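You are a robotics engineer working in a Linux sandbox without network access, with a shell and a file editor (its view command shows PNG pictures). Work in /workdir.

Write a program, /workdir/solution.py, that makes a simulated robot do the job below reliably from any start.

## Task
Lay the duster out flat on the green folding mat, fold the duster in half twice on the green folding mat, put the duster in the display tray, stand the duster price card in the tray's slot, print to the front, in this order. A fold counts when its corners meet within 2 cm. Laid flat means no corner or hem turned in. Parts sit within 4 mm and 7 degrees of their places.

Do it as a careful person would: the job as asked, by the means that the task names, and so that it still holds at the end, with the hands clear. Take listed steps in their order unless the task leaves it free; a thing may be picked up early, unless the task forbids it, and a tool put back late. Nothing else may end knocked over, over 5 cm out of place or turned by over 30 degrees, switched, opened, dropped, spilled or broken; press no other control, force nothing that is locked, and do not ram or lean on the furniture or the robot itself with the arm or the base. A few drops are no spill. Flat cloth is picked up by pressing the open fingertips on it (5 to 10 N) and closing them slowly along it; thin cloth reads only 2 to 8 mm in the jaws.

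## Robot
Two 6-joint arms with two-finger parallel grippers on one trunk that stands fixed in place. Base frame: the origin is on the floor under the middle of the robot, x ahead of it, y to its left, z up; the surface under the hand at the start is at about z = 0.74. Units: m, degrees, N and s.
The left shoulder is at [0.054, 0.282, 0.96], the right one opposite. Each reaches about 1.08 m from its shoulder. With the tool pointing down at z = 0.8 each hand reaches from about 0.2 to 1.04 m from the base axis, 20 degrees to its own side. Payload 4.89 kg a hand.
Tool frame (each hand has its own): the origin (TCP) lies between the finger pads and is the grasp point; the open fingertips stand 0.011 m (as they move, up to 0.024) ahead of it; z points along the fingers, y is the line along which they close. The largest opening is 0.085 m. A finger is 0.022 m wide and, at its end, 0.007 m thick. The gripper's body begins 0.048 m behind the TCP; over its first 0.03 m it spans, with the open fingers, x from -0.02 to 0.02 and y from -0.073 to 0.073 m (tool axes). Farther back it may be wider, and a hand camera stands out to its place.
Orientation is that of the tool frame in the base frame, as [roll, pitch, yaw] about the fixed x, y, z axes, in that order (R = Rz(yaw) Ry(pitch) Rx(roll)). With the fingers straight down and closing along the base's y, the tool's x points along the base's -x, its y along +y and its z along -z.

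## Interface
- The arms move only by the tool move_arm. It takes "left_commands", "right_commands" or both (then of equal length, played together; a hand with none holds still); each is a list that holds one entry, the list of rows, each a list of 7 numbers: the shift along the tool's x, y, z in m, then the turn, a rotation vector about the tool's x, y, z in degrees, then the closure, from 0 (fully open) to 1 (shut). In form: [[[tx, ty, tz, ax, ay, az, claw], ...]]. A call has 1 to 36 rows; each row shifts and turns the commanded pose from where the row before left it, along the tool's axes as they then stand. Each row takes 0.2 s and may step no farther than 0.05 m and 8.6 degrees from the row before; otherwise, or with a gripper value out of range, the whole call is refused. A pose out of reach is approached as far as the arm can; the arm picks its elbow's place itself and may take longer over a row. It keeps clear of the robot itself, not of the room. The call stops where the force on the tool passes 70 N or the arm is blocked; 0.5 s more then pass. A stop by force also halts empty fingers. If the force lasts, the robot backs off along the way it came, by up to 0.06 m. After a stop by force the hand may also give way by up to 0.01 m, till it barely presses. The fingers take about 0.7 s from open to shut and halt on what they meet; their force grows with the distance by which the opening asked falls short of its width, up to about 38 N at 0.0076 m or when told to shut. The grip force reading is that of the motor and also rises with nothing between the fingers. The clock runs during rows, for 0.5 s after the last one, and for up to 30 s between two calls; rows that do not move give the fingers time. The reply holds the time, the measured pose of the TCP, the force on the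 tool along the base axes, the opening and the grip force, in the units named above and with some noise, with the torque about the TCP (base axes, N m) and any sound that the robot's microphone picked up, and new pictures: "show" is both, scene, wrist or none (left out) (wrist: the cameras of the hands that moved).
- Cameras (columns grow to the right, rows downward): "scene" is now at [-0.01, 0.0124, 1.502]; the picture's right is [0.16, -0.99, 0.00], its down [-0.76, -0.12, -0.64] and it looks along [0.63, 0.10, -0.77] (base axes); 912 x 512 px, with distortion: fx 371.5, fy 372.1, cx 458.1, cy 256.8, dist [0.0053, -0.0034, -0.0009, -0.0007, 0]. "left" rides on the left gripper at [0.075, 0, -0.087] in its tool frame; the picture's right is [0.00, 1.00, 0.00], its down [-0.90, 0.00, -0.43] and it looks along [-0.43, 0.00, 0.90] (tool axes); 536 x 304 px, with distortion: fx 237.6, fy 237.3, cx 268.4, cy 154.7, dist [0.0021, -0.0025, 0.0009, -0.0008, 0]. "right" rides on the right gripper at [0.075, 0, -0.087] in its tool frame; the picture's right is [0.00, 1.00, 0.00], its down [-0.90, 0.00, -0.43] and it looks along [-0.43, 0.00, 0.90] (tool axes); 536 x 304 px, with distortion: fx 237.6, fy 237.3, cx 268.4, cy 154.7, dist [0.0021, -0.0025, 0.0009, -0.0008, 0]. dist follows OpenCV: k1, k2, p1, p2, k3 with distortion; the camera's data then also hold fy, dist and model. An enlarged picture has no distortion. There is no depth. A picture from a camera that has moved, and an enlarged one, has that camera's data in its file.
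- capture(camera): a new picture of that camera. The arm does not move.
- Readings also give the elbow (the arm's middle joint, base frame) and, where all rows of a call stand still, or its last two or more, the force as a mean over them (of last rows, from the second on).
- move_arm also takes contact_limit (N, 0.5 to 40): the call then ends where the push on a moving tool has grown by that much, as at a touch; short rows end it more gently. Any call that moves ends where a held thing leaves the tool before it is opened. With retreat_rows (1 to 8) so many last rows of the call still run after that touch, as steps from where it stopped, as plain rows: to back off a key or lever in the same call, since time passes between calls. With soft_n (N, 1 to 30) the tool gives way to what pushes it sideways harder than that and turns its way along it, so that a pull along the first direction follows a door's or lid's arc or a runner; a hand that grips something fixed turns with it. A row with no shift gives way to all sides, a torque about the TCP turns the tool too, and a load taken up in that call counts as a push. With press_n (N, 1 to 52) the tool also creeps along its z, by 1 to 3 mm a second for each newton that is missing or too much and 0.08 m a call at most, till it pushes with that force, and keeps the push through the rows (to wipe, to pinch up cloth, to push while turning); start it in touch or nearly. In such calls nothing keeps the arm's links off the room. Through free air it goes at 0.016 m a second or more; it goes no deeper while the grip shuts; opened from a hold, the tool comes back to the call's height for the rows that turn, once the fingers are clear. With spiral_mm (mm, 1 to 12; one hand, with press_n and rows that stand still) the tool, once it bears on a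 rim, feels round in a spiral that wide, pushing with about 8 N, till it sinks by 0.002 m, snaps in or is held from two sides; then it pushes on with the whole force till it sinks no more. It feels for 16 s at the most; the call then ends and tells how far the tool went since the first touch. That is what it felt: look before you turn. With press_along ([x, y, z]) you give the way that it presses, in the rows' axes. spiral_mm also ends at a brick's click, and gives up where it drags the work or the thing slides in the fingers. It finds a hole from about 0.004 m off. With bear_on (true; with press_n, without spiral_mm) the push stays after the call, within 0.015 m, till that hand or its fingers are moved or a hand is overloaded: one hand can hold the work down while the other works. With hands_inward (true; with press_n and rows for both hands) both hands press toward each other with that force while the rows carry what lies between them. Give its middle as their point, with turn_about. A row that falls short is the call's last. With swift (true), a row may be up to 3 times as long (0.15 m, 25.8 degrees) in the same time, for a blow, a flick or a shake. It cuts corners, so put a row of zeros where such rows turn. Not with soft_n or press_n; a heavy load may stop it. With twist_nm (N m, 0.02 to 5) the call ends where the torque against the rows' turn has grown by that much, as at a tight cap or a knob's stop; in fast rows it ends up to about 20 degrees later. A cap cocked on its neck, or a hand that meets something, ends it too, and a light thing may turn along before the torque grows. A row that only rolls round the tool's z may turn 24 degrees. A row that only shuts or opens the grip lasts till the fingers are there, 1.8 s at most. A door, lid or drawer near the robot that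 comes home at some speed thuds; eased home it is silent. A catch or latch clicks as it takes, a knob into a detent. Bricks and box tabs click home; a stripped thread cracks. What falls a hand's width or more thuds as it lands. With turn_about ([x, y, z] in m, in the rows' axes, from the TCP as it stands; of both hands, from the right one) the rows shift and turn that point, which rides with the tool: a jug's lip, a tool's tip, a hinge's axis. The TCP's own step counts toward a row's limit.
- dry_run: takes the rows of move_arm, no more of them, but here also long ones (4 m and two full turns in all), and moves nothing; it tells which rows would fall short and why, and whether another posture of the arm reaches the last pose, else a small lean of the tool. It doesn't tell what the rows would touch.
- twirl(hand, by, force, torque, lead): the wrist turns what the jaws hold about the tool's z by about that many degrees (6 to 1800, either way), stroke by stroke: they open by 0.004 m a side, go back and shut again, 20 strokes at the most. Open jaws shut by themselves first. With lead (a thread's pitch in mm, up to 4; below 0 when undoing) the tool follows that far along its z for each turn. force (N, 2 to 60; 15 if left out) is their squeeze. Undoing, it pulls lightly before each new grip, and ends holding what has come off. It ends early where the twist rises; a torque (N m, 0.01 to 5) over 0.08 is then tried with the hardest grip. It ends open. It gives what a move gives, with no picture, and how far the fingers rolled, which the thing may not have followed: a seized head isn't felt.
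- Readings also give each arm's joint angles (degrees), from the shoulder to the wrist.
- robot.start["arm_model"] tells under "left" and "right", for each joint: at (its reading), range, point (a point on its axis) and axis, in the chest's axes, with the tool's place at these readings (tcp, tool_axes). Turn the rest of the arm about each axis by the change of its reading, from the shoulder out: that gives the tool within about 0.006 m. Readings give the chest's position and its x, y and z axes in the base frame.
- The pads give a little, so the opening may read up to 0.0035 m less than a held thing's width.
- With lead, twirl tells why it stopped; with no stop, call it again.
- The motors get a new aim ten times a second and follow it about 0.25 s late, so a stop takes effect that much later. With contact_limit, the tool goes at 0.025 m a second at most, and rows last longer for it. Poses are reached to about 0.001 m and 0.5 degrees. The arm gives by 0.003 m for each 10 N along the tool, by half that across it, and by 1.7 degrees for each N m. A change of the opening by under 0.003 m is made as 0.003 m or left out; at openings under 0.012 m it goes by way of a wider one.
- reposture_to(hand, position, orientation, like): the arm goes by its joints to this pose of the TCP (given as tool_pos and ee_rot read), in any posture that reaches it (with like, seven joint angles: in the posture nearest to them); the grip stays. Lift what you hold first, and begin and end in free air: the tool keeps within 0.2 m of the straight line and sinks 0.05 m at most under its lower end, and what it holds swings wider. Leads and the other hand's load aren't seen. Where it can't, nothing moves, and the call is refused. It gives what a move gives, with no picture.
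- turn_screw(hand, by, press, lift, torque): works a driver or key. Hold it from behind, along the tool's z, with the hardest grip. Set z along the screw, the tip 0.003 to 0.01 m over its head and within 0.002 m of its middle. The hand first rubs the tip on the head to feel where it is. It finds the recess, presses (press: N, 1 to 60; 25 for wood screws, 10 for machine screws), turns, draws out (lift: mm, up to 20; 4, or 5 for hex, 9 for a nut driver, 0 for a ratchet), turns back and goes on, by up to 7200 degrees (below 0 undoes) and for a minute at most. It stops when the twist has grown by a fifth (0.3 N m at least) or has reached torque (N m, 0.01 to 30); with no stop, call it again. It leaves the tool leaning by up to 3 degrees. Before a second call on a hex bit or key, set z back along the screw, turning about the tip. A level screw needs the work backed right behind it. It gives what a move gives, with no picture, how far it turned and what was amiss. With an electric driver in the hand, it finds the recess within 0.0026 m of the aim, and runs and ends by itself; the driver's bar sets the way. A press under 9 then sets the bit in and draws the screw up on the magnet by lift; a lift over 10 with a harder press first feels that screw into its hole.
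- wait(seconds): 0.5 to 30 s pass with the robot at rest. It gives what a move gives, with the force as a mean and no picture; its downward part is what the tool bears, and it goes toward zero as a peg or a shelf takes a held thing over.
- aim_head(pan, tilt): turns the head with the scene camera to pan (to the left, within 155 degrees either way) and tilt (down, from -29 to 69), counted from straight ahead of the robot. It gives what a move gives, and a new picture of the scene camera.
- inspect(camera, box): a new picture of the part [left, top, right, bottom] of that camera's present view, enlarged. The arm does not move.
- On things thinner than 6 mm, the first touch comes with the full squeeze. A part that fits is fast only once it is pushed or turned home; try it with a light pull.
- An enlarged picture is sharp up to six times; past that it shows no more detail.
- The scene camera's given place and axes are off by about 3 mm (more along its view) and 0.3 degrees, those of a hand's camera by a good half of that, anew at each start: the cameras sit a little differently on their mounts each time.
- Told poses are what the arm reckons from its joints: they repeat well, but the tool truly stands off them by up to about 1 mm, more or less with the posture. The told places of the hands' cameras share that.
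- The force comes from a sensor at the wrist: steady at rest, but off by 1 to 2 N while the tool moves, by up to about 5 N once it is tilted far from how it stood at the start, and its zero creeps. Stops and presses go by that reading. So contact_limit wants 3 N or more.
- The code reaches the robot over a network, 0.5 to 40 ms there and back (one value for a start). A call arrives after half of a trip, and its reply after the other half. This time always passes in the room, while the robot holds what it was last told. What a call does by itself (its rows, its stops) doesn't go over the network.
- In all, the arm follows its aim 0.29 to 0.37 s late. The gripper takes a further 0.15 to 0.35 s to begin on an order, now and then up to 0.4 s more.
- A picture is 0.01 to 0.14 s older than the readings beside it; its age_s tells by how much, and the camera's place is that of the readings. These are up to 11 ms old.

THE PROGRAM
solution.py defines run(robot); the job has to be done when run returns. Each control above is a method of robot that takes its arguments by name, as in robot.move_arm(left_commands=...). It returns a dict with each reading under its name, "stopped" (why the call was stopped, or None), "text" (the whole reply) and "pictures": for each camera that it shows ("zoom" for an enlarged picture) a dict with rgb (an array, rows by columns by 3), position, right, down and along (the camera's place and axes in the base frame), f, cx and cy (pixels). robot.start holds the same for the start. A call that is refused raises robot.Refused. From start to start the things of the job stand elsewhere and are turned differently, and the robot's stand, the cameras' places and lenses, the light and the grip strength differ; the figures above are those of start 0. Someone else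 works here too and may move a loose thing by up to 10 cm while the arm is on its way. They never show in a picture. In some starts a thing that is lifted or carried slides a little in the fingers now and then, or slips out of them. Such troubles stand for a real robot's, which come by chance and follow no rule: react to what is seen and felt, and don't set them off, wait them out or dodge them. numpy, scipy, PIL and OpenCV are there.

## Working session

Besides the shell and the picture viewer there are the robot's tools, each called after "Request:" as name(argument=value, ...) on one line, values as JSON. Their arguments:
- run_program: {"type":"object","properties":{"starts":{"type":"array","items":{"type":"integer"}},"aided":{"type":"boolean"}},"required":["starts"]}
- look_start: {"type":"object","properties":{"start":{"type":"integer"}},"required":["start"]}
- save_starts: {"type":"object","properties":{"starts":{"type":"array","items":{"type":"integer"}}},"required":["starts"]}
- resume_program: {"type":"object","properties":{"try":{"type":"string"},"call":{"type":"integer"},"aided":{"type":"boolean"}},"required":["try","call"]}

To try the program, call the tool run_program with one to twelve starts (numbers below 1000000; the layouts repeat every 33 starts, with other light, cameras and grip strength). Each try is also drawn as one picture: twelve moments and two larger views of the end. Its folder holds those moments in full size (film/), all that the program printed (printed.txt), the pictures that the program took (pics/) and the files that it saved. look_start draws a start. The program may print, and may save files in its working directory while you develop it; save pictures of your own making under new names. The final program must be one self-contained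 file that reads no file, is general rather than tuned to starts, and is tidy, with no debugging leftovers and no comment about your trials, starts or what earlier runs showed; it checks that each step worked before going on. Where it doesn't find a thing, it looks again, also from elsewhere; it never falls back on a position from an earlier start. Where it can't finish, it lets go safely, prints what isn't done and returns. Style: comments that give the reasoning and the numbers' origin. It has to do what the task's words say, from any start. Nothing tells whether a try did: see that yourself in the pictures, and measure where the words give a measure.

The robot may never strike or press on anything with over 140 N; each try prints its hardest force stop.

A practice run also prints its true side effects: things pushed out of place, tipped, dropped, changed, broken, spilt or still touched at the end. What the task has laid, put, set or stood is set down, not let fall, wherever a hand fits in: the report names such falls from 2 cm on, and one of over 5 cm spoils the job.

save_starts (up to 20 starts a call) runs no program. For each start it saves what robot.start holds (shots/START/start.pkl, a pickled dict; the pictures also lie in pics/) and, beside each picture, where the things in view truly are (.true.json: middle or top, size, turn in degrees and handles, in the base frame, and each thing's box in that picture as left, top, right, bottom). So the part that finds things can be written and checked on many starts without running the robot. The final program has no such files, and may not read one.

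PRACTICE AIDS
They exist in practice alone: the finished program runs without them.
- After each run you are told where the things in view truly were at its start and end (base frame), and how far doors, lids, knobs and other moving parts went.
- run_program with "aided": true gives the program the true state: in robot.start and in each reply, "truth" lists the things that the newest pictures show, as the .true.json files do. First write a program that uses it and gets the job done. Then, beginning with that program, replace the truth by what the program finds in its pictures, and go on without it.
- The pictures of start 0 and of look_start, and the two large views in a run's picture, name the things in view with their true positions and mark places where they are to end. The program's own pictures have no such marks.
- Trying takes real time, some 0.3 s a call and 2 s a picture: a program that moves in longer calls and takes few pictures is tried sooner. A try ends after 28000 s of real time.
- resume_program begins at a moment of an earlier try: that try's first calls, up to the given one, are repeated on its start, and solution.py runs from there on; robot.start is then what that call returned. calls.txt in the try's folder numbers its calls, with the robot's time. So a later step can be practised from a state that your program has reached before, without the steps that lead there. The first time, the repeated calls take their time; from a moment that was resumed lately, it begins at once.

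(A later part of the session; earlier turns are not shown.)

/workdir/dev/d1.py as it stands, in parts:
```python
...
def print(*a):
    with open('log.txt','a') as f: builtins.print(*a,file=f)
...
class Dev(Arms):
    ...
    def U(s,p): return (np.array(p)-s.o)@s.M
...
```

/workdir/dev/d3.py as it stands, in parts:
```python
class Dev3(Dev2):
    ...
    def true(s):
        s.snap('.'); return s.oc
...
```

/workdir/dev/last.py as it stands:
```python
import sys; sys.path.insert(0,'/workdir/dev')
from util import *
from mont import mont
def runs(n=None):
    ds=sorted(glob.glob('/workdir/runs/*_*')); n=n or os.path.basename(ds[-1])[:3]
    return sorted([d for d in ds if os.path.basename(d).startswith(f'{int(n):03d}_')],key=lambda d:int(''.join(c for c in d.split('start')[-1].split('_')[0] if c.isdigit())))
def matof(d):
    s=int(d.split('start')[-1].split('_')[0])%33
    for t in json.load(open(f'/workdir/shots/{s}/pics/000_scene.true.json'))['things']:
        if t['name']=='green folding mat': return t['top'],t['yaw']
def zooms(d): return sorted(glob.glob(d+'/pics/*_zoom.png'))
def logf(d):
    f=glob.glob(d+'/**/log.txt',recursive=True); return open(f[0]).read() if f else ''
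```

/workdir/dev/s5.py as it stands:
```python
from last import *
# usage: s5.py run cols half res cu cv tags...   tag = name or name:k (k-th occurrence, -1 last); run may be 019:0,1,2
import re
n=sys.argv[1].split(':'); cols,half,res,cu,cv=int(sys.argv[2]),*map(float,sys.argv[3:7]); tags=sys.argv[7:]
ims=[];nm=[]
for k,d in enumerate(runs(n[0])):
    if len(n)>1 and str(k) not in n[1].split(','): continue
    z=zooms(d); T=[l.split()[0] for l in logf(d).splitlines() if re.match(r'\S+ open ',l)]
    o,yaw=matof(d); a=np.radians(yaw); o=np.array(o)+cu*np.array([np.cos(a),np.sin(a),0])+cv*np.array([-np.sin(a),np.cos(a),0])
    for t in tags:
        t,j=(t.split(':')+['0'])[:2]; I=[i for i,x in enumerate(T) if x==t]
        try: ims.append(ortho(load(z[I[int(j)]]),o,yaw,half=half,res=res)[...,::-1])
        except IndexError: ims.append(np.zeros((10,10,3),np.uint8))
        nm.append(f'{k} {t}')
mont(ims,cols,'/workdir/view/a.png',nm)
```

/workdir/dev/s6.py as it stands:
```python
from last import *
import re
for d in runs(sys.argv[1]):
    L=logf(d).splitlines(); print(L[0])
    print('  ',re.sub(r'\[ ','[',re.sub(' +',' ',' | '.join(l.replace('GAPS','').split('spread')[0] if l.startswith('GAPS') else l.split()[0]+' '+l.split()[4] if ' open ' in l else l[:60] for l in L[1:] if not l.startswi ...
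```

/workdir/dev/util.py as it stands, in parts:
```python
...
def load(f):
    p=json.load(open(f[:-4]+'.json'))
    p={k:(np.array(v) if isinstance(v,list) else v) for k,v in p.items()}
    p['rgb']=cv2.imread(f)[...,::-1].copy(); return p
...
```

Request:
run_program(starts=[33,66,99,132,165,198,231,264,297,330,363,396], aided=true)

```text
start 33: the program ran to its end; ended at 136 s after 56 calls; force stops 0; side effects: none; picture: runs/025_start33/film.png
truly, at the start (base frame, m): duster middle [0.859, 0.192, 0.759], its own corners [[0.842, 0.275, 0.743], [0.771, 0.186, 0.743], [0.803, 0.039, 0.743], [0.993, 0.248, 0.743]], 41% lying open; green folding mat top [0.776, 0.206, 0.742], turned -135.0 degrees; tray top [0.497, 0.005, 0.744], turned -135.0 degrees; duster price card middle [0.64, -0.088, 0.782], turned -139.0 degrees; card stand middle [0.641, -0.089, 0.752], turned -139.0 degrees; travel bottle middle [0.893, 0.493, 0.793], turned -163.0 degrees; display tray middle [0.502, 0.001, 0.765], turned -135.0 degrees; price ticket middle [0.981, 0.447, 0.808], turned -135.0 degrees; travel bottle middle [0.936, 0.556, 0.793], turned -150.0 degrees
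truly, at the end (base frame, m): duster middle [0.67, 0.132, 0.754], its own corners [[0.747, 0.057, 0.743], [0.747, 0.043, 0.743], [0.779, 0.149, 0.748], [0.762, 0.156, 0.743]], 31% lying open; green folding mat top [0.776, 0.206, 0.742], turned -135.0 degrees; tray top [0.497, 0.005, 0.744], turned -135.0 degrees; duster price card middle [0.638, -0.09, 0.782], turned -139.0 degrees; card stand middle [0.64, -0.089, 0.752], turned -139.0 degrees; travel bottle middle [0.893, 0.493, 0.793], turned -163.0 degrees; display tray middle [0.502, 0.001, 0.765], turned -135.0 degrees; travel bottle middle [0.936, 0.556, 0.793], turned -150.0 degrees

start 66: the program ran to its end; ended at 146 s after 58 calls; force stops 0; side effects: none; picture: runs/025_start66/film.png
truly, at the start (base frame, m): duster middle [0.859, 0.192, 0.759], its own corners [[0.842, 0.275, 0.743], [0.771, 0.186, 0.743], [0.803, 0.039, 0.743], [0.993, 0.248, 0.743]], 41% lying open; green folding mat top [0.776, 0.206, 0.742], turned -135.0 degrees; tray top [0.497, 0.005, 0.744], turned -135.0 degrees; duster price card middle [0.64, -0.088, 0.782], turned -139.0 degrees; card stand middle [0.641, -0.089, 0.752], turned -139.0 degrees; display tray middle [0.502, 0.001, 0.765], turned -135.0 degrees; travel bottle middle [0.893, 0.493, 0.793], turned -163.0 degrees; price ticket middle [0.981, 0.447, 0.808], turned -135.0 degrees
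truly, at the end (base frame, m): duster middle [0.667, 0.122, 0.753], its own corners [[0.717, 0.072, 0.743], [0.716, 0.052, 0.743], [0.779, 0.146, 0.747], [0.775, 0.146, 0.744]], 32% lying open; green folding mat top [0.776, 0.206, 0.742], turned -135.0 degrees; tray top [0.497, 0.005, 0.744], turned -135.0 degrees; duster price card middle [0.64, -0.088, 0.782], turned -139.0 degrees; card stand middle [0.641, -0.089, 0.752], turned -139.0 degrees; travel bottle middle [0.893, 0.493, 0.793], turned -163.0 degrees; display tray middle [0.502, 0.001, 0.765], turned -135.0 degrees; travel bottle middle [0.936, 0.556, 0.793], turned -150.0 degrees

start 99: the program ran to its end; ended at 179 s after 76 calls; force stops 0; side effects: none; picture: runs/025_start99/film.png
truly, at the start (base frame, m): duster middle [0.859, 0.192, 0.759], its own corners [[0.842, 0.275, 0.743], [0.771, 0.186, 0.743], [0.803, 0.039, 0.743], [0.993, 0.248, 0.743]], 41% lying open; green folding mat top [0.776, 0.206, 0.742], turned -135.0 degrees; tray top [0.497, 0.005, 0.744], turned -135.0 degrees; duster price card middle [0.64, -0.088, 0.782], turned -139.0 degrees; card stand middle [0.641, -0.089, 0.752], turned -139.0 degrees; display tray middle [0.502, 0.001, 0.765], turned -135.0 degrees
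truly, at the end (base frame, m): duster middle [0.475, 0.03, 0.748], its own corners [[0.581, 0.029, 0.747], [0.581, 0.027, 0.751], [0.582, 0.032, 0.754], [0.569, 0.029, 0.745]], 27% lying open; green folding mat top [0.776, 0.206, 0.742], turned -135.0 degrees; tray top [0.491, 0.011, 0.744], turned -135.0 degrees; duster price card middle [0.638, -0.089, 0.782], turned -139.0 degrees; card stand middle [0.64, -0.089, 0.752], turned -139.0 degrees; travel bottle middle [0.893, 0.493, 0.793], turned -163.0 degrees; display tray middle [0.495, 0.007, 0.765], turned -135.0 degrees; travel bottle middle [0.936, 0.556, 0.793], turned -150.0 degrees

start 132: the program ran to its end; ended at 170 s after 69 calls; force stops 0; side effects: none; picture: runs/025_start132/film.png
truly, at the start (base frame, m): duster middle [0.859, 0.192, 0.759], its own corners [[0.842, 0.275, 0.743], [0.771, 0.186, 0.743], [0.803, 0.039, 0.743], [0.993, 0.248, 0.743]], 41% lying open; green folding mat top [0.776, 0.206, 0.742], turned -135.0 degrees; tray top [0.497, 0.005, 0.744], turned -135.0 degrees; duster price card middle [0.64, -0.088, 0.782], turned -139.0 degrees; card stand middle [0.641, -0.089, 0.752], turned -139.0 degrees; display tray middle [0.502, 0.001, 0.765], turned -135.0 degrees
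truly, at the end (base frame, m): duster middle [0.472, 0.029, 0.748], its own corners [[0.577, 0.036, 0.746], [0.578, 0.026, 0.751], [0.578, 0.029, 0.754], [0.56, 0.028, 0.745]], 26% lying open; green folding mat top [0.776, 0.206, 0.742], turned -135.0 degrees; tray top [0.489, 0.012, 0.744], turned -135.0 degrees; duster price card middle [0.636, -0.092, 0.782], turned -140.0 degrees; card stand middle [0.638, -0.092, 0.752], turned -139.0 degrees; travel bottle middle [0.893, 0.493, 0.793], turned -163.0 degrees; display tray middle [0.494, 0.007, 0.765], turned -135.0 degrees; travel bottle middle [0.936, 0.556, 0.793], turned -150.0 degrees

start 165: the program ran to its end; ended at 144 s after 58 calls; force stops 0; side effects: none; picture: runs/025_start165/film.png
truly, at the start (base frame, m): duster middle [0.859, 0.192, 0.759], its own corners [[0.842, 0.275, 0.743], [0.771, 0.186, 0.743], [0.803, 0.039, 0.743], [0.993, 0.248, 0.743]], 41% lying open; green folding mat top [0.776, 0.206, 0.742], turned -135.0 degrees; tray top [0.497, 0.005, 0.744], turned -135.0 degrees; duster price card middle [0.64, -0.088, 0.782], turned -139.0 degrees; card stand middle [0.641, -0.089, 0.752], turned -139.0 degrees; display tray middle [0.502, 0.001, 0.765], turned -135.0 degrees; travel bottle middle [0.893, 0.493, 0.793], turned -163.0 degrees; price ticket middle [0.981, 0.447, 0.808], turned -135.0 degrees; travel bottle middle [0.936, 0.556, 0.793], turned -150.0 degrees
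truly, at the end (base frame, m): duster middle [0.662, 0.139, 0.756], its own corners [[0.736, 0.111, 0.775], [0.746, 0.089, 0.771], [0.762, 0.136, 0.75], [0.759, 0.148, 0.743]], 27% lying open; green folding mat top [0.776, 0.206, 0.742], turned -135.0 degrees; tray top [0.497, 0.005, 0.744], turned -135.0 degrees; duster price card middle [0.637, -0.092, 0.782], turned -139.0 degrees; card stand middle [0.638, -0.091, 0.752], turned -139.0 degrees; travel bottle middle [0.893, 0.493, 0.793], turned -163.0 degrees; display tray middle [0.502, 0.001, 0.765], turned -135.0 degrees; travel bottle middle [0.936, 0.556, 0.793], turned -150.0 degrees

start 198: the program ran to its end; ended at 149 s after 59 calls; force stops 0; side effects: none; picture: runs/025_start198/film.png
truly, at the start (base frame, m): duster middle [0.859, 0.192, 0.759], its own corners [[0.842, 0.275, 0.743], [0.771, 0.186, 0.743], [0.803, 0.039, 0.743], [0.993, 0.248, 0.743]], 41% lying open; green folding mat top [0.776, 0.206, 0.742], turned -135.0 degrees; tray top [0.497, 0.005, 0.744], turned -135.0 degrees; duster price card middle [0.64, -0.088, 0.782], turned -139.0 degrees; card stand middle [0.641, -0.089, 0.752], turned -139.0 degrees; display tray middle [0.502, 0.001, 0.765], turned -135.0 degrees; travel bottle middle [0.893, 0.493, 0.793], turned -163.0 degrees; price ticket middle [0.981, 0.447, 0.808], turned -135.0 degrees; travel bottle middle [0.936, 0.556, 0.793], turned -150.0 degrees
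truly, at the end (base frame, m): duster middle [0.67, 0.129, 0.756], its own corners [[0.743, 0.072, 0.743], [0.743, 0.07, 0.743], [0.77, 0.156, 0.754], [0.74, 0.16, 0.743]], 28% lying open; green folding mat top [0.776, 0.206, 0.742], turned -135.0 degrees; tray top [0.497, 0.005, 0.744], turned -135.0 degrees; duster price card middle [0.637, -0.092, 0.782], turned -140.0 degrees; card stand middle [0.639, -0.091, 0.752], turned -139.0 degrees; travel bottle middle [0.893, 0.493, 0.793], turned -163.0 degrees; display tray middle [0.502, 0.001, 0.765], turned -135.0 degrees; travel bottle middle [0.936, 0.556, 0.793], turned -150.0 degrees

start 231: the program ran to its end; ended at 152 s after 60 calls; force stops 0; side effects: none; picture: runs/025_start231/film.png
truly, at the start (base frame, m): duster middle [0.859, 0.192, 0.759], its own corners [[0.842, 0.275, 0.743], [0.771, 0.186, 0.743], [0.803, 0.039, 0.743], [0.993, 0.248, 0.743]], 41% lying open; green folding mat top [0.776, 0.206, 0.742], turned -135.0 degrees; tray top [0.497, 0.005, 0.744], turned -135.0 degrees; duster price card middle [0.64, -0.088, 0.782], turned -139.0 degrees; travel bottle middle [0.893, 0.493, 0.793], turned -163.0 degrees; card stand middle [0.641, -0.089, 0.752], turned -139.0 degrees; price ticket middle [0.981, 0.447, 0.808], turned -135.0 degrees; travel bottle middle [0.936, 0.556, 0.793], turned -150.0 degrees; display tray middle [0.502, 0.001, 0.765], turned -135.0 degrees; price ticket middle [1.042, 0.508, 0.808], turned -135.0 degrees; travel bottle middle [0.999, 0.599, 0.793], turned -95.0 degrees
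truly, at the end (base frame, m): duster middle [0.67, 0.121, 0.752], its own corners [[0.716, 0.082, 0.743], [0.727, 0.055, 0.743], [0.777, 0.144, 0.756], [0.777, 0.143, 0.743]], 30% lying open; green folding mat top [0.776, 0.206, 0.742], turned -135.0 degrees; tray top [0.497, 0.005, 0.744], turned -135.0 degrees; duster price card middle [0.636, -0.091, 0.782], turned -139.0 degrees; card stand middle [0.638, -0.091, 0.752], turned -139.0 degrees; travel bottle middle [0.893, 0.493, 0.793], turned -163.0 degrees; display tray middle [0.502, 0.001, 0.765], turned -135.0 degrees; travel bottle middle [0.936, 0.556, 0.793], turned -150.0 degrees

start 264: the program ran to its end; ended at 182 s after 73 calls; force stops 0; side effects: none; picture: runs/025_start264/film.png
truly, at the start (base frame, m): duster middle [0.859, 0.192, 0.759], its own corners [[0.842, 0.275, 0.743], [0.771, 0.186, 0.743], [0.803, 0.039, 0.743], [0.993, 0.248, 0.743]], 41% lying open; green folding mat top [0.776, 0.206, 0.742], turned -135.0 degrees; tray top [0.497, 0.005, 0.744], turned -135.0 degrees; duster price card middle [0.64, -0.088, 0.782], turned -139.0 degrees; card stand middle [0.641, -0.089, 0.752], turned -139.0 degrees; display tray middle [0.502, 0.001, 0.765], turned -135.0 degrees
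truly, at the end (base frame, m): duster middle [0.47, 0.028, 0.75], its own corners [[0.572, 0.026, 0.748], [0.573, 0.029, 0.751], [0.564, 0.019, 0.756], [0.573, 0.023, 0.745]], 24% lying open; green folding mat top [0.776, 0.206, 0.742], turned -135.0 degrees; tray top [0.494, 0.008, 0.744], turned -135.0 degrees; duster price card middle [0.638, -0.089, 0.782], turned -139.0 degrees; card stand middle [0.641, -0.089, 0.752], turned -139.0 degrees; travel bottle middle [0.893, 0.493, 0.793], turned -163.0 degrees; display tray middle [0.498, 0.004, 0.765], turned -135.0 degrees; travel bottle middle [0.936, 0.556, 0.793], turned -150.0 degrees

start 297: the program ran to its end; ended at 138 s after 55 calls; force stops 0; side effects: none; picture: runs/025_start297/film.png
truly, at the start (base frame, m): duster middle [0.859, 0.192, 0.759], its own corners [[0.842, 0.275, 0.743], [0.771, 0.186, 0.743], [0.803, 0.039, 0.743], [0.993, 0.248, 0.743]], 41% lying open; green folding mat top [0.776, 0.206, 0.742], turned -135.0 degrees; tray top [0.497, 0.005, 0.744], turned -135.0 degrees; duster price card middle [0.64, -0.088, 0.782], turned -139.0 degrees; card stand middle [0.641, -0.089, 0.752], turned -139.0 degrees; display tray middle [0.502, 0.001, 0.765], turned -135.0 degrees
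truly, at the end (base frame, m): duster middle [0.667, 0.12, 0.753], its own corners [[0.689, 0.07, 0.743], [0.716, 0.057, 0.743], [0.784, 0.151, 0.745], [0.768, 0.151, 0.743]], 32% lying open; green folding mat top [0.776, 0.206, 0.742], turned -135.0 degrees; tray top [0.497, 0.005, 0.744], turned -135.0 degrees; duster price card middle [0.638, -0.089, 0.782], turned -139.0 degrees; card stand middle [0.641, -0.089, 0.752], turned -139.0 degrees; travel bottle middle [0.893, 0.493, 0.793], turned -163.0 degrees; display tray middle [0.502, 0.001, 0.765], turned -135.0 degrees; travel bottle middle [0.936, 0.556, 0.793], turned -150.0 degrees

start 330: the program ran to its end; ended at 174 s after 74 calls; force stops 0; side effects: none; picture: runs/025_start330/film.png
truly, at the start (base frame, m): duster middle [0.859, 0.192, 0.759], its own corners [[0.842, 0.275, 0.743], [0.771, 0.186, 0.743], [0.803, 0.039, 0.743], [0.993, 0.248, 0.743]], 41% lying open; green folding mat top [0.776, 0.206, 0.742], turned -135.0 degrees; tray top [0.497, 0.005, 0.744], turned -135.0 degrees; duster price card middle [0.64, -0.088, 0.782], turned -139.0 degrees; card stand middle [0.641, -0.089, 0.752], turned -139.0 degrees; display tray middle [0.502, 0.001, 0.765], turned -135.0 degrees
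truly, at the end (base frame, m): duster middle [0.475, 0.031, 0.748], its own corners [[0.582, 0.032, 0.747], [0.583, 0.028, 0.75], [0.582, 0.032, 0.754], [0.57, 0.034, 0.745]], 27% lying open; green folding mat top [0.776, 0.206, 0.742], turned -135.0 degrees; tray top [0.49, 0.012, 0.744], turned -135.0 degrees; duster price card middle [0.64, -0.088, 0.782], turned -139.0 degrees; card stand middle [0.641, -0.089, 0.752], turned -139.0 degrees; travel bottle middle [0.893, 0.493, 0.793], turned -163.0 degrees; display tray middle [0.495, 0.007, 0.765], turned -135.0 degrees; travel bottle middle [0.936, 0.556, 0.793], turned -150.0 degrees

start 363: the program ran to its end; ended at 142 s after 55 calls; force stops 0; side effects: none; picture: runs/025_start363/film.png
truly, at the start (base frame, m): duster middle [0.859, 0.192, 0.759], its own corners [[0.842, 0.275, 0.743], [0.771, 0.186, 0.743], [0.803, 0.039, 0.743], [0.993, 0.248, 0.743]], 41% lying open; green folding mat top [0.776, 0.206, 0.742], turned -135.0 degrees; tray top [0.497, 0.005, 0.744], turned -135.0 degrees; duster price card middle [0.64, -0.088, 0.782], turned -139.0 degrees; card stand middle [0.641, -0.089, 0.752], turned -139.0 degrees; display tray middle [0.502, 0.001, 0.765], turned -135.0 degrees
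truly, at the end (base frame, m): duster middle [0.679, 0.154, 0.749], its own corners [[0.785, 0.158, 0.743], [0.787, 0.151, 0.746], [0.787, 0.15, 0.751], [0.729, 0.188, 0.743]], 26% lying open; green folding mat top [0.776, 0.206, 0.742], turned -135.0 degrees; tray top [0.497, 0.005, 0.744], turned -135.0 degrees; duster price card middle [0.64, -0.088, 0.782], turned -139.0 degrees; card stand middle [0.641, -0.089, 0.752], turned -139.0 degrees; travel bottle middle [0.893, 0.493, 0.793], turned -163.0 degrees; display tray middle [0.502, 0.001, 0.765], turned -135.0 degrees; travel bottle middle [0.936, 0.556, 0.793], turned -150.0 degrees

start 396: the program ran to its end; ended at 136 s after 57 calls; force stops 0; side effects: none; picture: runs/025_start396/film.png
truly, at the start (base frame, m): duster middle [0.859, 0.192, 0.759], its own corners [[0.842, 0.275, 0.743], [0.771, 0.186, 0.743], [0.803, 0.039, 0.743], [0.993, 0.248, 0.743]], 41% lying open; green folding mat top [0.776, 0.206, 0.742], turned -135.0 degrees; tray top [0.497, 0.005, 0.744], turned -135.0 degrees; duster price card middle [0.64, -0.088, 0.782], turned -139.0 degrees; card stand middle [0.641, -0.089, 0.752], turned -139.0 degrees; display tray middle [0.502, 0.001, 0.765], turned -135.0 degrees; travel bottle middle [0.893, 0.493, 0.793], turned -163.0 degrees; price ticket middle [0.981, 0.447, 0.808], turned -135.0 degrees; travel bottle middle [0.936, 0.556, 0.793], turned -150.0 degrees
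truly, at the end (base frame, m): duster middle [0.67, 0.128, 0.755], its own corners [[0.739, 0.05, 0.745], [0.747, 0.05, 0.744], [0.776, 0.143, 0.747], [0.755, 0.158, 0.743]], 29% lying open; green folding mat top [0.776, 0.206, 0.742], turned -135.0 degrees; tray top [0.497, 0.005, 0.744], turned -135.0 degrees; duster price card middle [0.637, -0.093, 0.782], turned -140.0 degrees; card stand middle [0.638, -0.091, 0.752], turned -139.0 degrees; travel bottle middle [0.893, 0.493, 0.793], turned -163.0 degrees; display tray middle [0.502, 0.001, 0.765], turned -135.0 degrees; travel bottle middle [0.936, 0.556, 0.793], turned -150.0 degrees
```

```bash
cd /workdir; python3 dev/s6.py 25; python3 dev/s5.py 25 6 0.19 0.0014 0.09 -0.02 stag hang fold2
```

```text
0 (12, 20, 5, 0.055, 7) re 0
   fold1 0.009 | [-1 -6 2] [-1 -1 4] | stag 0.015 | [1 -1 1] [0 -6 2] | pinch2 [0.0024, 0.0041] [0.0052, 0.0033] [0.0024, 0.0036] | w 0.128 [0.0024, 0.0036] | fold2 0.042 | [-81 -59 0] [-88 -42 5] [10 10 0] | t 135.8 real 542
1 (12, 10, 4, 0.055, 7) re 1
   fold1 0.008 | [-1 -4 2] [-1 1 3] | stag 0.015 | [1 1 2] [0 -4 1] | pinch2 [0.0024, 0.0044] [0.0032, 0.0049] [0.0024, 0.0036] | w 0.139 [0.0024, 0.0036] | fold2 0.048 | [-93 -11 1] [-96 -8 4] [15 13 0] | t 145.9 real 561
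2 (12, 30, 6, 0.055, 7) re 2
   fold1 0.011 | [0 -1 2] [0 -1 8] | stag 0.015 | [2 4 2] [-1 -5 4] | pinch2 [0.006, 0.0039] [0.0059, 0.0031] [0.0048, 0.0039] | w 0.121 [0.0048, 0.0039] | fold2 0.024 | [10 -11 -2] [-1 2 7] [3 6 4] | hull [0.031 -0.11 0.018] [0.189 -0.11 0.017] | pinch2 [0.0076, 0.0053] [0.0054, 0.004] [0.006, 0.0053] | lifted 0.241 | tray 0.019 | [8 -8 -2] [-3 -1 7] [1 1 4] | t 178.6 real 757
3 (16, 20, 7, 0.055, 7) re 0
   fold1 0.009 | [-1 -2 2] [0 0 5] | stag 0.016 | [2 4 2] [-1 -6 1] | pinch2 [0.0044, 0.0061] [0.0049, 0.0034] [0.004, 0.0057] | w 0.128 [0.004, 0.0057] | fold2 0.024 | [13 -11 -1] [2 1 8] [2 2 5] | hull [0.026 -0.11 0.014] [0.183 -0.107 0.016] | pinch2 [0.0061, 0.0044] [0.004, 0.0043] [0.0053, 0.0044] | lifted 0.241 | tray 0.023 | [18 -6 -1] [4 6 8] [6 8 5] | t 169.9 real 700
4 (16, 10, 5, 0.055, 7) re 1
   fold1 0.009 | [0 -1 2] [1 -2 6] | stag 0.016 | [4 4 2] [1 -8 4] | pinch2 [0.0036, 0.0029] [0.0031, 0.0061] [0.0023, 0.0029] | w 0.121 [0.0023, 0.0029] | fold2 0.041 | [-42 -10 -32] [-36 1 -25] [8 23 -4] | t 144.3 real 527
5 (16, 0, -9, 0.055, 7) re 2
   fold1 0.016 | [-1 -3 2] [3 -3 13] | stag 0.016 | [1 3 2] [1 -7 8] | pinch2 [0.0021, 0.0073] [0.0025, 0.0038] [0.0021, 0.0032] | w 0.148 [0.0021, 0.0032] | fold2 0.038 | [-60 -64 0] [-78 -40 11] [1 1 0] | t 149.4 real 578
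6 (8, 20, 3, 0.055, 7) re 0
   fold1 0.012 | [-1 -3 2] [0 -1 8] | stag 0.013 | [0 0 2] [-1 -4 5] | pinch2 [0.0025, 0.0067] [0.0051, 0.0033] [0.0025, 0.0028] | w 0.135 [0.0025, 0.0028] | fold2 0.04 | [-86 0 0] [-87 -1 13] [11 27 0] | t 152.2 real 606
7 (20, 20, 8, 0.055, 7) re 1
   fold1 0.009 | [-2 -2 2] [-1 -1 6] | stag 0.019 | [4 6 2] [0 -11 4] | pinch2 [0.0061, 0.0056] [0.0053, 0.0021] [0.0061, 0.0029] | w 0.135 [0.0061, 0.0029] | fold2 0.022 | [1 -11 -2] [4 2 8] [1 4 4] | hull [0.028 -0.106 0.013] [0.187 -0.11 0.018] | again stopped in row 7 (right hand): the held thing left the | pinch2 [0.004, 0.0032] [0.0028, 0.0024] [0.0035, 0.0032] | lifted 0.257 | tray 0.034 | [1 3 -3] [11 -1 8] [-3 -1 3] | t 181.9 real 706
8 (12, 20, 5, 0.045, 10) re 2
   fold1 0.01 | [0 -3 2] [-1 -1 7] | stag 0.015 | [1 1 2] [-2 -5 3] | pinch2 [0.0023, 0.006] [0.0047, 0.003] [0.0023, 0.0029] | w 0.134 [0.0023, 0.0023] | fold2 0.049 | [-113 -1 0] [-124 10 2] [-10 28 0] | t 137.7 real 552
9 (16, 20, 7, 0.065, 7) re 0
   fold1 0.008 | [-1 -2 2] [-1 -1 6] | stag 0.016 | [4 3 2] [0 -6 3] | again stopped in row 9 (left hand): the held thing left the | pinch2 [0.0061, 0.0031] [0.0054, 0.0034] [0.0051, 0.0031] | w 0.13 [0.0051, 0.0031] | fold2 0.024 | [4 -25 0] [-1 4 6] [0 7 2] | hull [0.035 -0.108 0.013] [0.192 -0.108 0.017] | pinch2 [0.0071, 0.0041] [0.0059, 0.0041] [0.0068, 0.0041] | lifted 0.24 | tray 0.021 | [7 -10 -2] [0 0 7] [2 4 3] | t 173.9 real 785
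10 (24, 10, 2, 0.055, 7) re 1
   fold1 0.009 | [1 -5 2] [-1 -1 7] | stag 0.019 | [6 5 2] [0 -13 5] | pinch2 [0.0029, 0.004] [0.0028, 0.005] [0.0029, 0.0036] | w 0.124 [0.0029, 0.0036] | fold2 0.037 | [18 -61 0] [4 7 8] [4 6 3] | t 141.8 real 570
11 (12, 20, 7, 0.055, 4) re 2
   fold1 0.008 | [-1 -3 2] [-1 -1 4] | stag 0.016 | [1 1 2] [-1 -5 3] | pinch2 [0.0024, 0.0043] [0.0051, 0.0048] [0.0024, 0.0041] | w 0.141 [0.0024, 0.0032] | fold2 0.033 | [-88 -65 -2] [-92 -40 2] [-6 6 -1] | t 136.0 real 565
```

View /workdir/view/a.png

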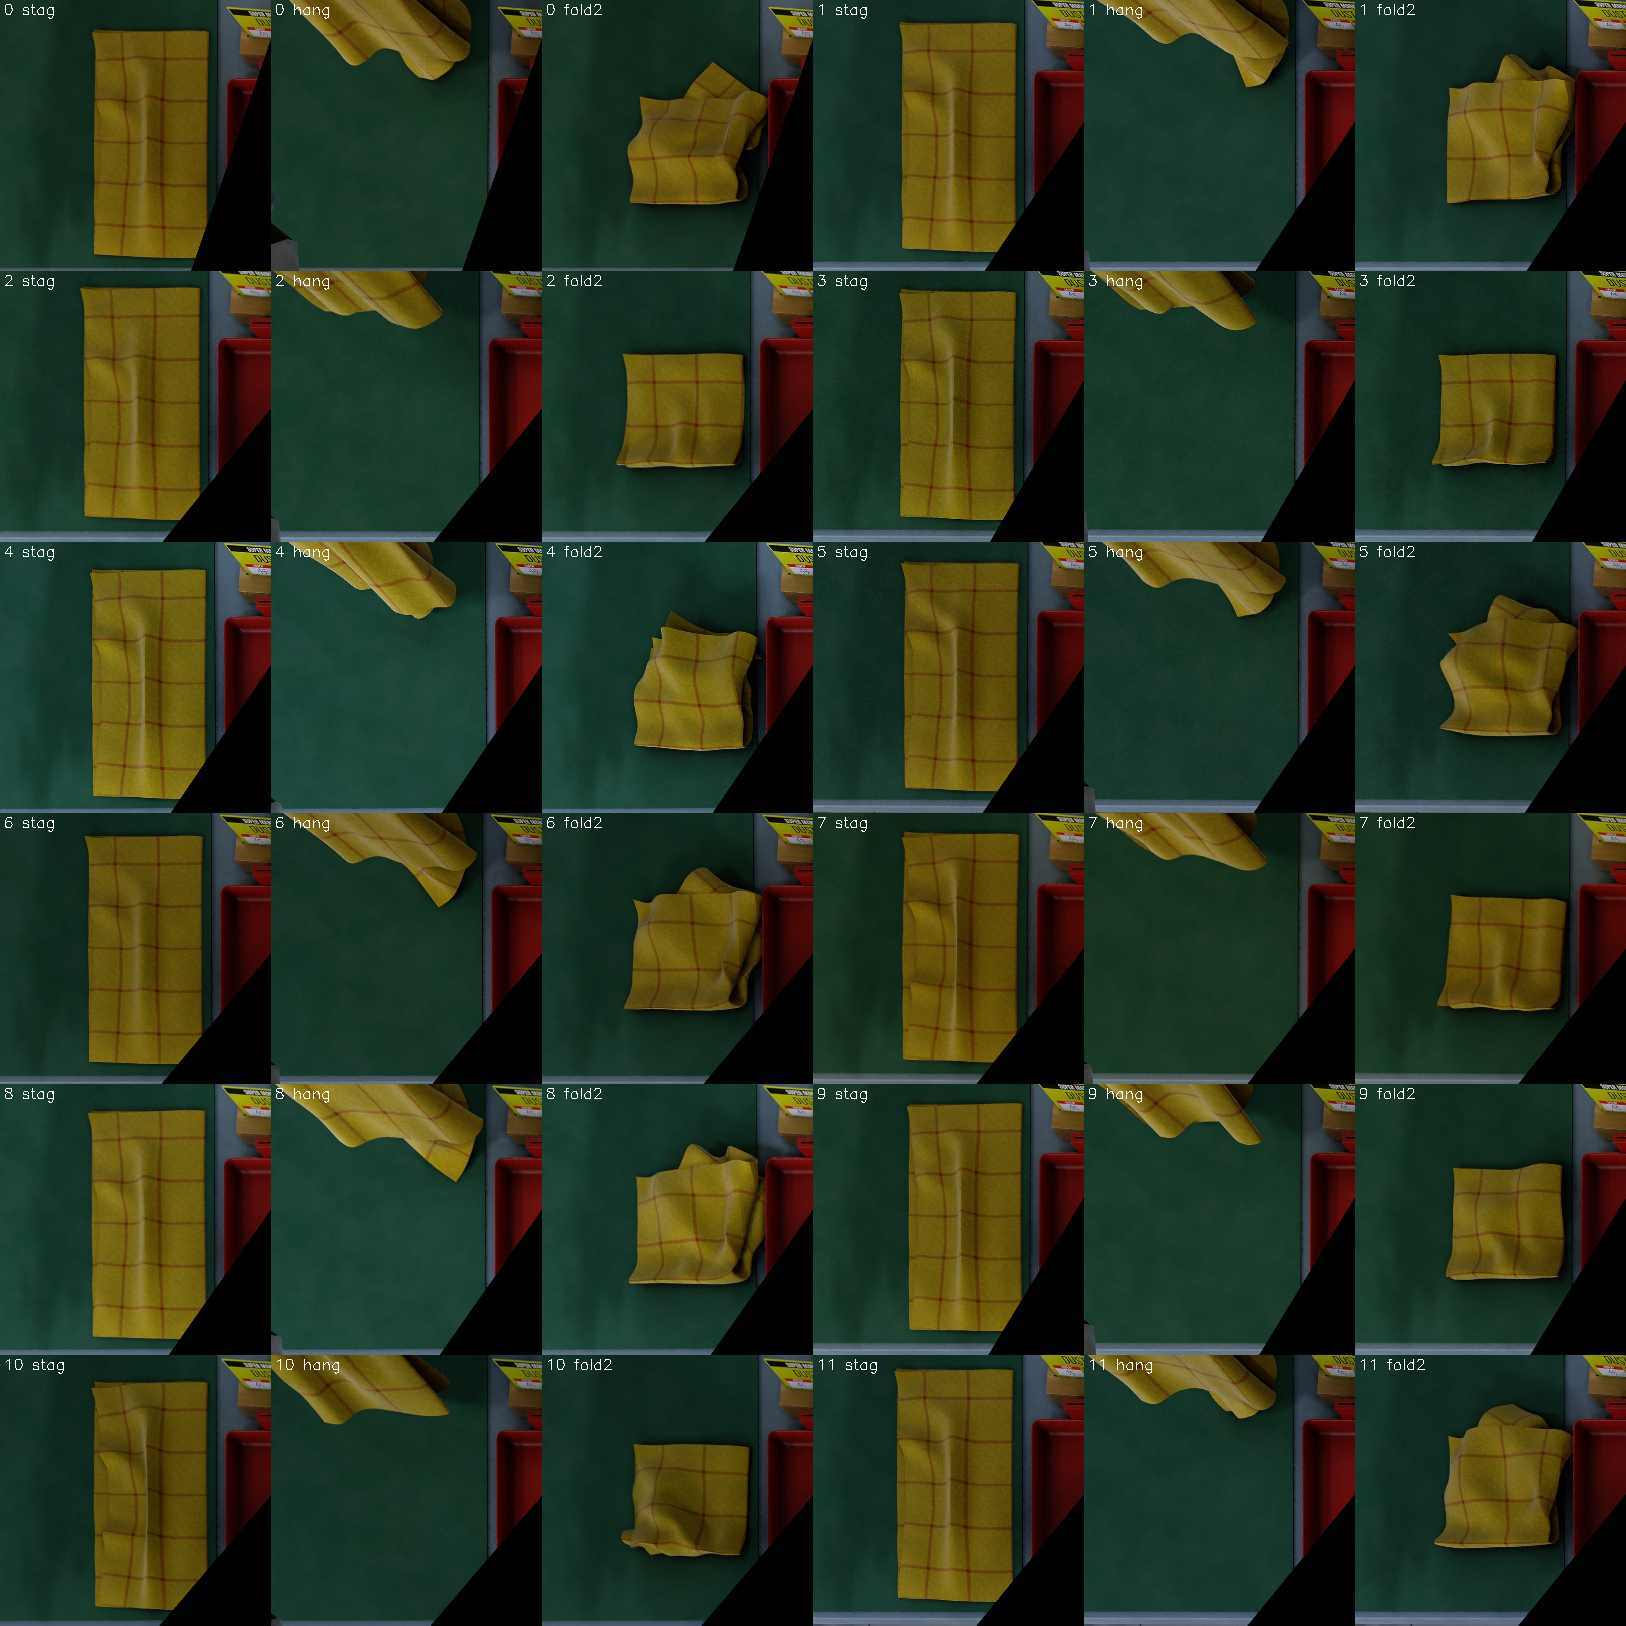

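```bash
cd /workdir; for s in 99 132 264 330 363; do grep -h "^hang\|^lifted\|^fold2\|^tray" $(find runs/025_start$s -name log.txt); echo; done; python3 - <<'E'
import json,numpy as np,glob
np.set_printoptions(precision=3,suppress=True,linewidth=200)
for s in range(33):
    T={}
    for f in glob.glob(f'shots/{s}/pics/*.true.json'):
        for t in json.load(open(f))['things']: T[t['name']]=t
    m=T['green folding mat']; a=np.radians(m['yaw']); M=np.array([[np.cos(a),np.sin(a),0],[-np.sin(a),np.cos(a),0],[0,0,1]]); U=lambda p:(np.array(p)-m['top'])@M.T
    c=T['duster price card']; y=np.radians(c['yaw']-m['yaw']); e=np.array([np.cos(y),np.sin(y)]); cc=U(c['centre'])[:2]
    print(s,'R',U([0.06,-0.42,0])[:2],'card',cc,round((np.degrees(y)+180)%360-180),'end',cc-0.049*e,'corners',*[(U(p)*100).round().astype(int) for p in T['duster']['own_corners']])
E
```

```text
hang open 0.09 top 0.21 [33 76 48] [38 93 47] [ 41 102  55] [48 71 55] [17 18 12 32]
fold2 open 0.26 top 0.024 [35 40  3] [37 46  7] [34 42 10] [45 29  1] [15  7  6 19]
lifted open 0.07 top 0.241 [264  14  77] [265  23  79] [266  28  85] [278   5  83] [17  9  8 26]
tray open 0.27 top 0.019 [263 -13   5] [264 -11   9] [260 -14  12] [272 -21   3] [12  4  6 16]

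hang open 0.09 top 0.21 [27 79 48] [30 97 50] [ 31 102  55] [42 75 56] [18 18  7 29]
fold2 open 0.26 top 0.024 [28 43  2] [30 45  7] [30 44 10] [41 33  1] [17  6  3 18]
lifted open 0.08 top 0.241 [266  13  79] [273  25  80] [272  28  86] [281   8  85] [17 15  7 22]
tray open 0.26 top 0.023 [261 -21   4] [267 -13   9] [265 -15  12] [279 -27   3] [19 11  4 20]

hang open 0.09 top 0.208 [38 83 44] [41 99 44] [ 51 102  49] [45 78 52] [11 16 11 24]
fold2 open 0.27 top 0.022 [40 46  3] [42 50  7] [44 48 11] [42 35  1] [12  6  5 17]
lifted open 0.11 top 0.257 [280  25  87] [269  61 116] [288  66 123] [284  24  84] [ 5 47 21 57]
tray open 0.24 top 0.034 [272 -17   6] [269 -18   9] [282 -18  14] [273 -14   3] [ 4  4 14 15]

hang open 0.09 top 0.209 [35 74 44] [35 88 45] [37 97 51] [48 61 52] [20 14 11 38]
fold2 open 0.25 top 0.024 [40 42  1] [40 49  3] [38 47  7] [44 17  1] [26  7  5 31]
lifted open 0.07 top 0.24 [264  18  77] [266  24  78] [265  28  86] [272   6  83] [16  6  9 23]
tray open 0.27 top 0.021 [260 -14   5] [262 -11   8] [260 -14  12] [267 -24   3] [12  5  6 15]

hang open 0.09 top 0.208 [27 76 48] [ 33 100  48] [ 27 105  56] [36 40 68] [42 25 11 66]
fold2 open 0.26 top 0.037 [28 40  1] [31 47  4] [32 47  9] [ 46 -21   1] [64  8  5 70]

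0 R [ 0.949 -0.064] card [0.304 0.112] -4 end [0.255 0.115] corners [-10   0   0] [2 1 0] [10 14  0] [-18  12   0]
1 R [ 0.899 -0.064] card [0.35  0.175] -27 end [0.306 0.197] corners [-3 -2  0] [9 0 0] [16 13  0] [-11  11   0]
2 R [ 0.899 -0.064] card [0.301 0.179] -19 end [0.254 0.195] corners [-7  3  0] [4 4 0] [13 17  0] [-12  15   0]
3 R [ 0.95  -0.013] card [0.294 0.252] -21 end [0.248 0.269] corners [-8  2  0] [3 6 0] [11 16  0] [-13  17   0]
4 R [ 0.899 -0.064] card [0.291 0.223] 35 end [0.25  0.195] corners [-4 -3  0] [ 9 -3  2] [15  4  0] [-1  6  3]
5 R [1.    0.037] card [0.315 0.203] -29 end [0.272 0.227] corners [-10   0   0] [2 0 0] [10 12  0] [-15  13   0]
6 R [ 0.899 -0.064] card [0.27  0.243] -20 end [0.224 0.26 ] corners [-1 -1  0] [10  0  0] [17 10  0] [-3 14  0]
7 R [ 0.949 -0.064] card [0.214 0.25 ] -9 end [0.166 0.257] corners [-12   4   0] [1 4 1] [ 5 10  0] [-17  18   0]
8 R [ 0.635 -0.033] card [0.338 0.177] 12 end [0.29  0.167] corners [-6  6  0] [6 3 0] [15 13  0] [-8 20  0]
9 R [ 0.899 -0.064] card [0.274 0.222] 1 end [0.225 0.221] corners [0 5 0] [12  5  0] [18 18  0] [1 7 4]
10 R [ 0.899 -0.064] card [0.357 0.127] -1 end [0.308 0.127] corners [0 7 0] [12  8  3] [18 17  0] [-4 21  0]
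11 R [ 0.899 -0.064] card [0.331 0.158] 12 end [0.283 0.148] corners [-9 -1  0] [1 0 4] [11  8  1] [-12  12   0]
12 R [ 0.899 -0.064] card [0.318 0.17 ] 6 end [0.269 0.165] corners [-7  6  0] [4 3 0] [14 14  0] [-13  19   0]
13 R [ 0.949 -0.064] card [0.353 0.192] -23 end [0.308 0.211] corners [-9  5  0] [1 1 2] [14  7  0] [-9 23  0]
14 R [ 0.899 -0.064] card [0.331 0.182] 22 end [0.285 0.164] corners [-7  2  0] [3 4 1] [11 22  0] [-14  14   1]
15 R [0.685 0.017] card [0.31  0.135] -23 end [0.265 0.154] corners [-2  5  0] [10  6  0] [18 18  0] [-9 21  0]
16 R [ 0.95  -0.013] card [0.361 0.137] 4 end [0.312 0.134] corners [-9  8  0] [3 5 0] [12 14  0] [-14  22   0]
17 R [ 0.95  -0.013] card [0.301 0.246] -35 end [0.261 0.274] corners [-10  -3   0] [ 4 -1  1] [10  9  0] [-12  12   0]
18 R [ 0.899 -0.064] card [0.374 0.124] -2 end [0.325 0.125] corners [-9 -1  0] [6 0 0] [11  8  0] [-11  14   0]
19 R [ 0.899 -0.064] card [0.313 0.233] -7 end [0.265 0.239] corners [-7 -5  0] [ 4 -5  0] [12  3  0] [-12  11   0]
20 R [ 0.95  -0.013] card [0.233 0.244] -1 end [0.184 0.245] corners [-7 -3  0] [ 7 -3  3] [11  4  0] [-10  15   0]
21 R [ 0.949 -0.064] card [0.202 0.247] -31 end [0.16  0.273] corners [1 0 0] [12  0  0] [23  8  0] [ 0 15  3]
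22 R [ 0.95  -0.013] card [0.372 0.132] 21 end [0.326 0.114] corners [-5 -1  0] [9 0 1] [15  9  0] [-10  11   0]
23 R [ 0.899 -0.064] card [0.37  0.124] 2 end [0.321 0.122] corners [-9 -3  0] [ 3 -5  0] [12  3  0] [-7  5  4]
24 R [ 0.95  -0.013] card [0.276 0.226] 22 end [0.23  0.208] corners [-10  -1   0] [2 1 3] [9 6 0] [-14  13   0]
25 R [ 0.899 -0.064] card [0.312 0.132] 10 end [0.264 0.124] corners [-12  -2   0] [4 0 0] [7 9 0] [-14  13   0]
26 R [1.    0.037] card [0.328 0.151] -4 end [0.279 0.155] corners [-2 -1  0] [12  2  0] [16  8  0] [-7 15  0]
27 R [ 0.899 -0.064] card [0.293 0.141] 34 end [0.253 0.113] corners [-3  0  0] [ 9 -3  0] [17  7  0] [-4 16  0]
28 R [ 0.949 -0.064] card [0.314 0.222] 9 end [0.266 0.214] corners [-10  -5   0] [ 2 -3  0] [10 12  0] [-16   7   0]
29 R [ 0.899 -0.064] card [0.249 0.256] 18 end [0.202 0.241] corners [-2 -1  0] [9 5 1] [15 14  0] [-9 10  0]
30 R [ 0.899 -0.113] card [0.299 0.108] -1 end [0.25  0.109] corners [-2 -3  0] [ 9 -3  0] [14 12  0] [-1  4  3]
31 R [ 0.949 -0.064] card [0.257 0.24 ] 31 end [0.215 0.214] corners [-9  1  0] [6 5 0] [7 8 2] [-14  16   0]
32 R [ 0.899 -0.064] card [0.303 0.174] -11 end [0.255 0.183] corners [-5 -1  0] [6 0 0] [13 13  3] [-10  11   0]
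```

```bash
cd /workdir; grep -h "^\.\|^ears" $(find runs/025_start{33,66,99,132} -name log.txt); python3 dev/s5.py 25:0,1,2,3 3 0.22 0.001 0 0 .:0 .:1 ears
```

```text
. open 0.94 top 0.018 [-192 -123    5] [ 121 -165    1] [154 140  15] [-144  154    1] [281 316 307 299]
. open 1.0 top 0.01 [-192 -167    5] [ 122 -199    1] [155 117  10] [-153  148    1] [318 316 317 309]
ears open 1.0 top 0.005 [-189 -153    4] [ 127 -185    1] [158 132   5] [-158  163    1] [318 317 318 318]
. open 0.93 top 0.018 [-192 -120    5] [ 122 -162    1] [152 141  16] [-144  155    3] [279 317 304 296]
. open 1.0 top 0.008 [-192 -165    6] [ 123 -198    1] [155 118   8] [-151  150    1] [317 316 318 308]
ears open 1.0 top 0.007 [-180 -155    4] [ 136 -175    1] [160 140   7] [-156  162    1] [318 317 316 317]
. open 0.91 top 0.021 [-193 -120    5] [ 120 -161    1] [151 141  16] [-141  150    1] [274 316 304 293]
. open 1.0 top 0.017 [-193 -163    5] [ 122 -197    1] [155 118  10] [-146  144    1] [310 316 317 302]
ears open 1.0 top 0.007 [-185 -161    4] [ 129 -183    1] [157 132   7] [-156  156    1] [318 315 316 314]
. open 0.94 top 0.018 [-193 -125    4] [ 122 -164    1] [153 143  10] [-146  153    1] [282 317 309 299]
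. open 1.0 top 0.008 [-193 -169    3] [ 122 -198    1] [152 118   8] [-151  146    1] [317 316 318 305]
ears open 1.0 top 0.006 [-190 -161    2] [ 126 -190    1] [155 128   6] [-158  158    1] [320 317 319 314]
```

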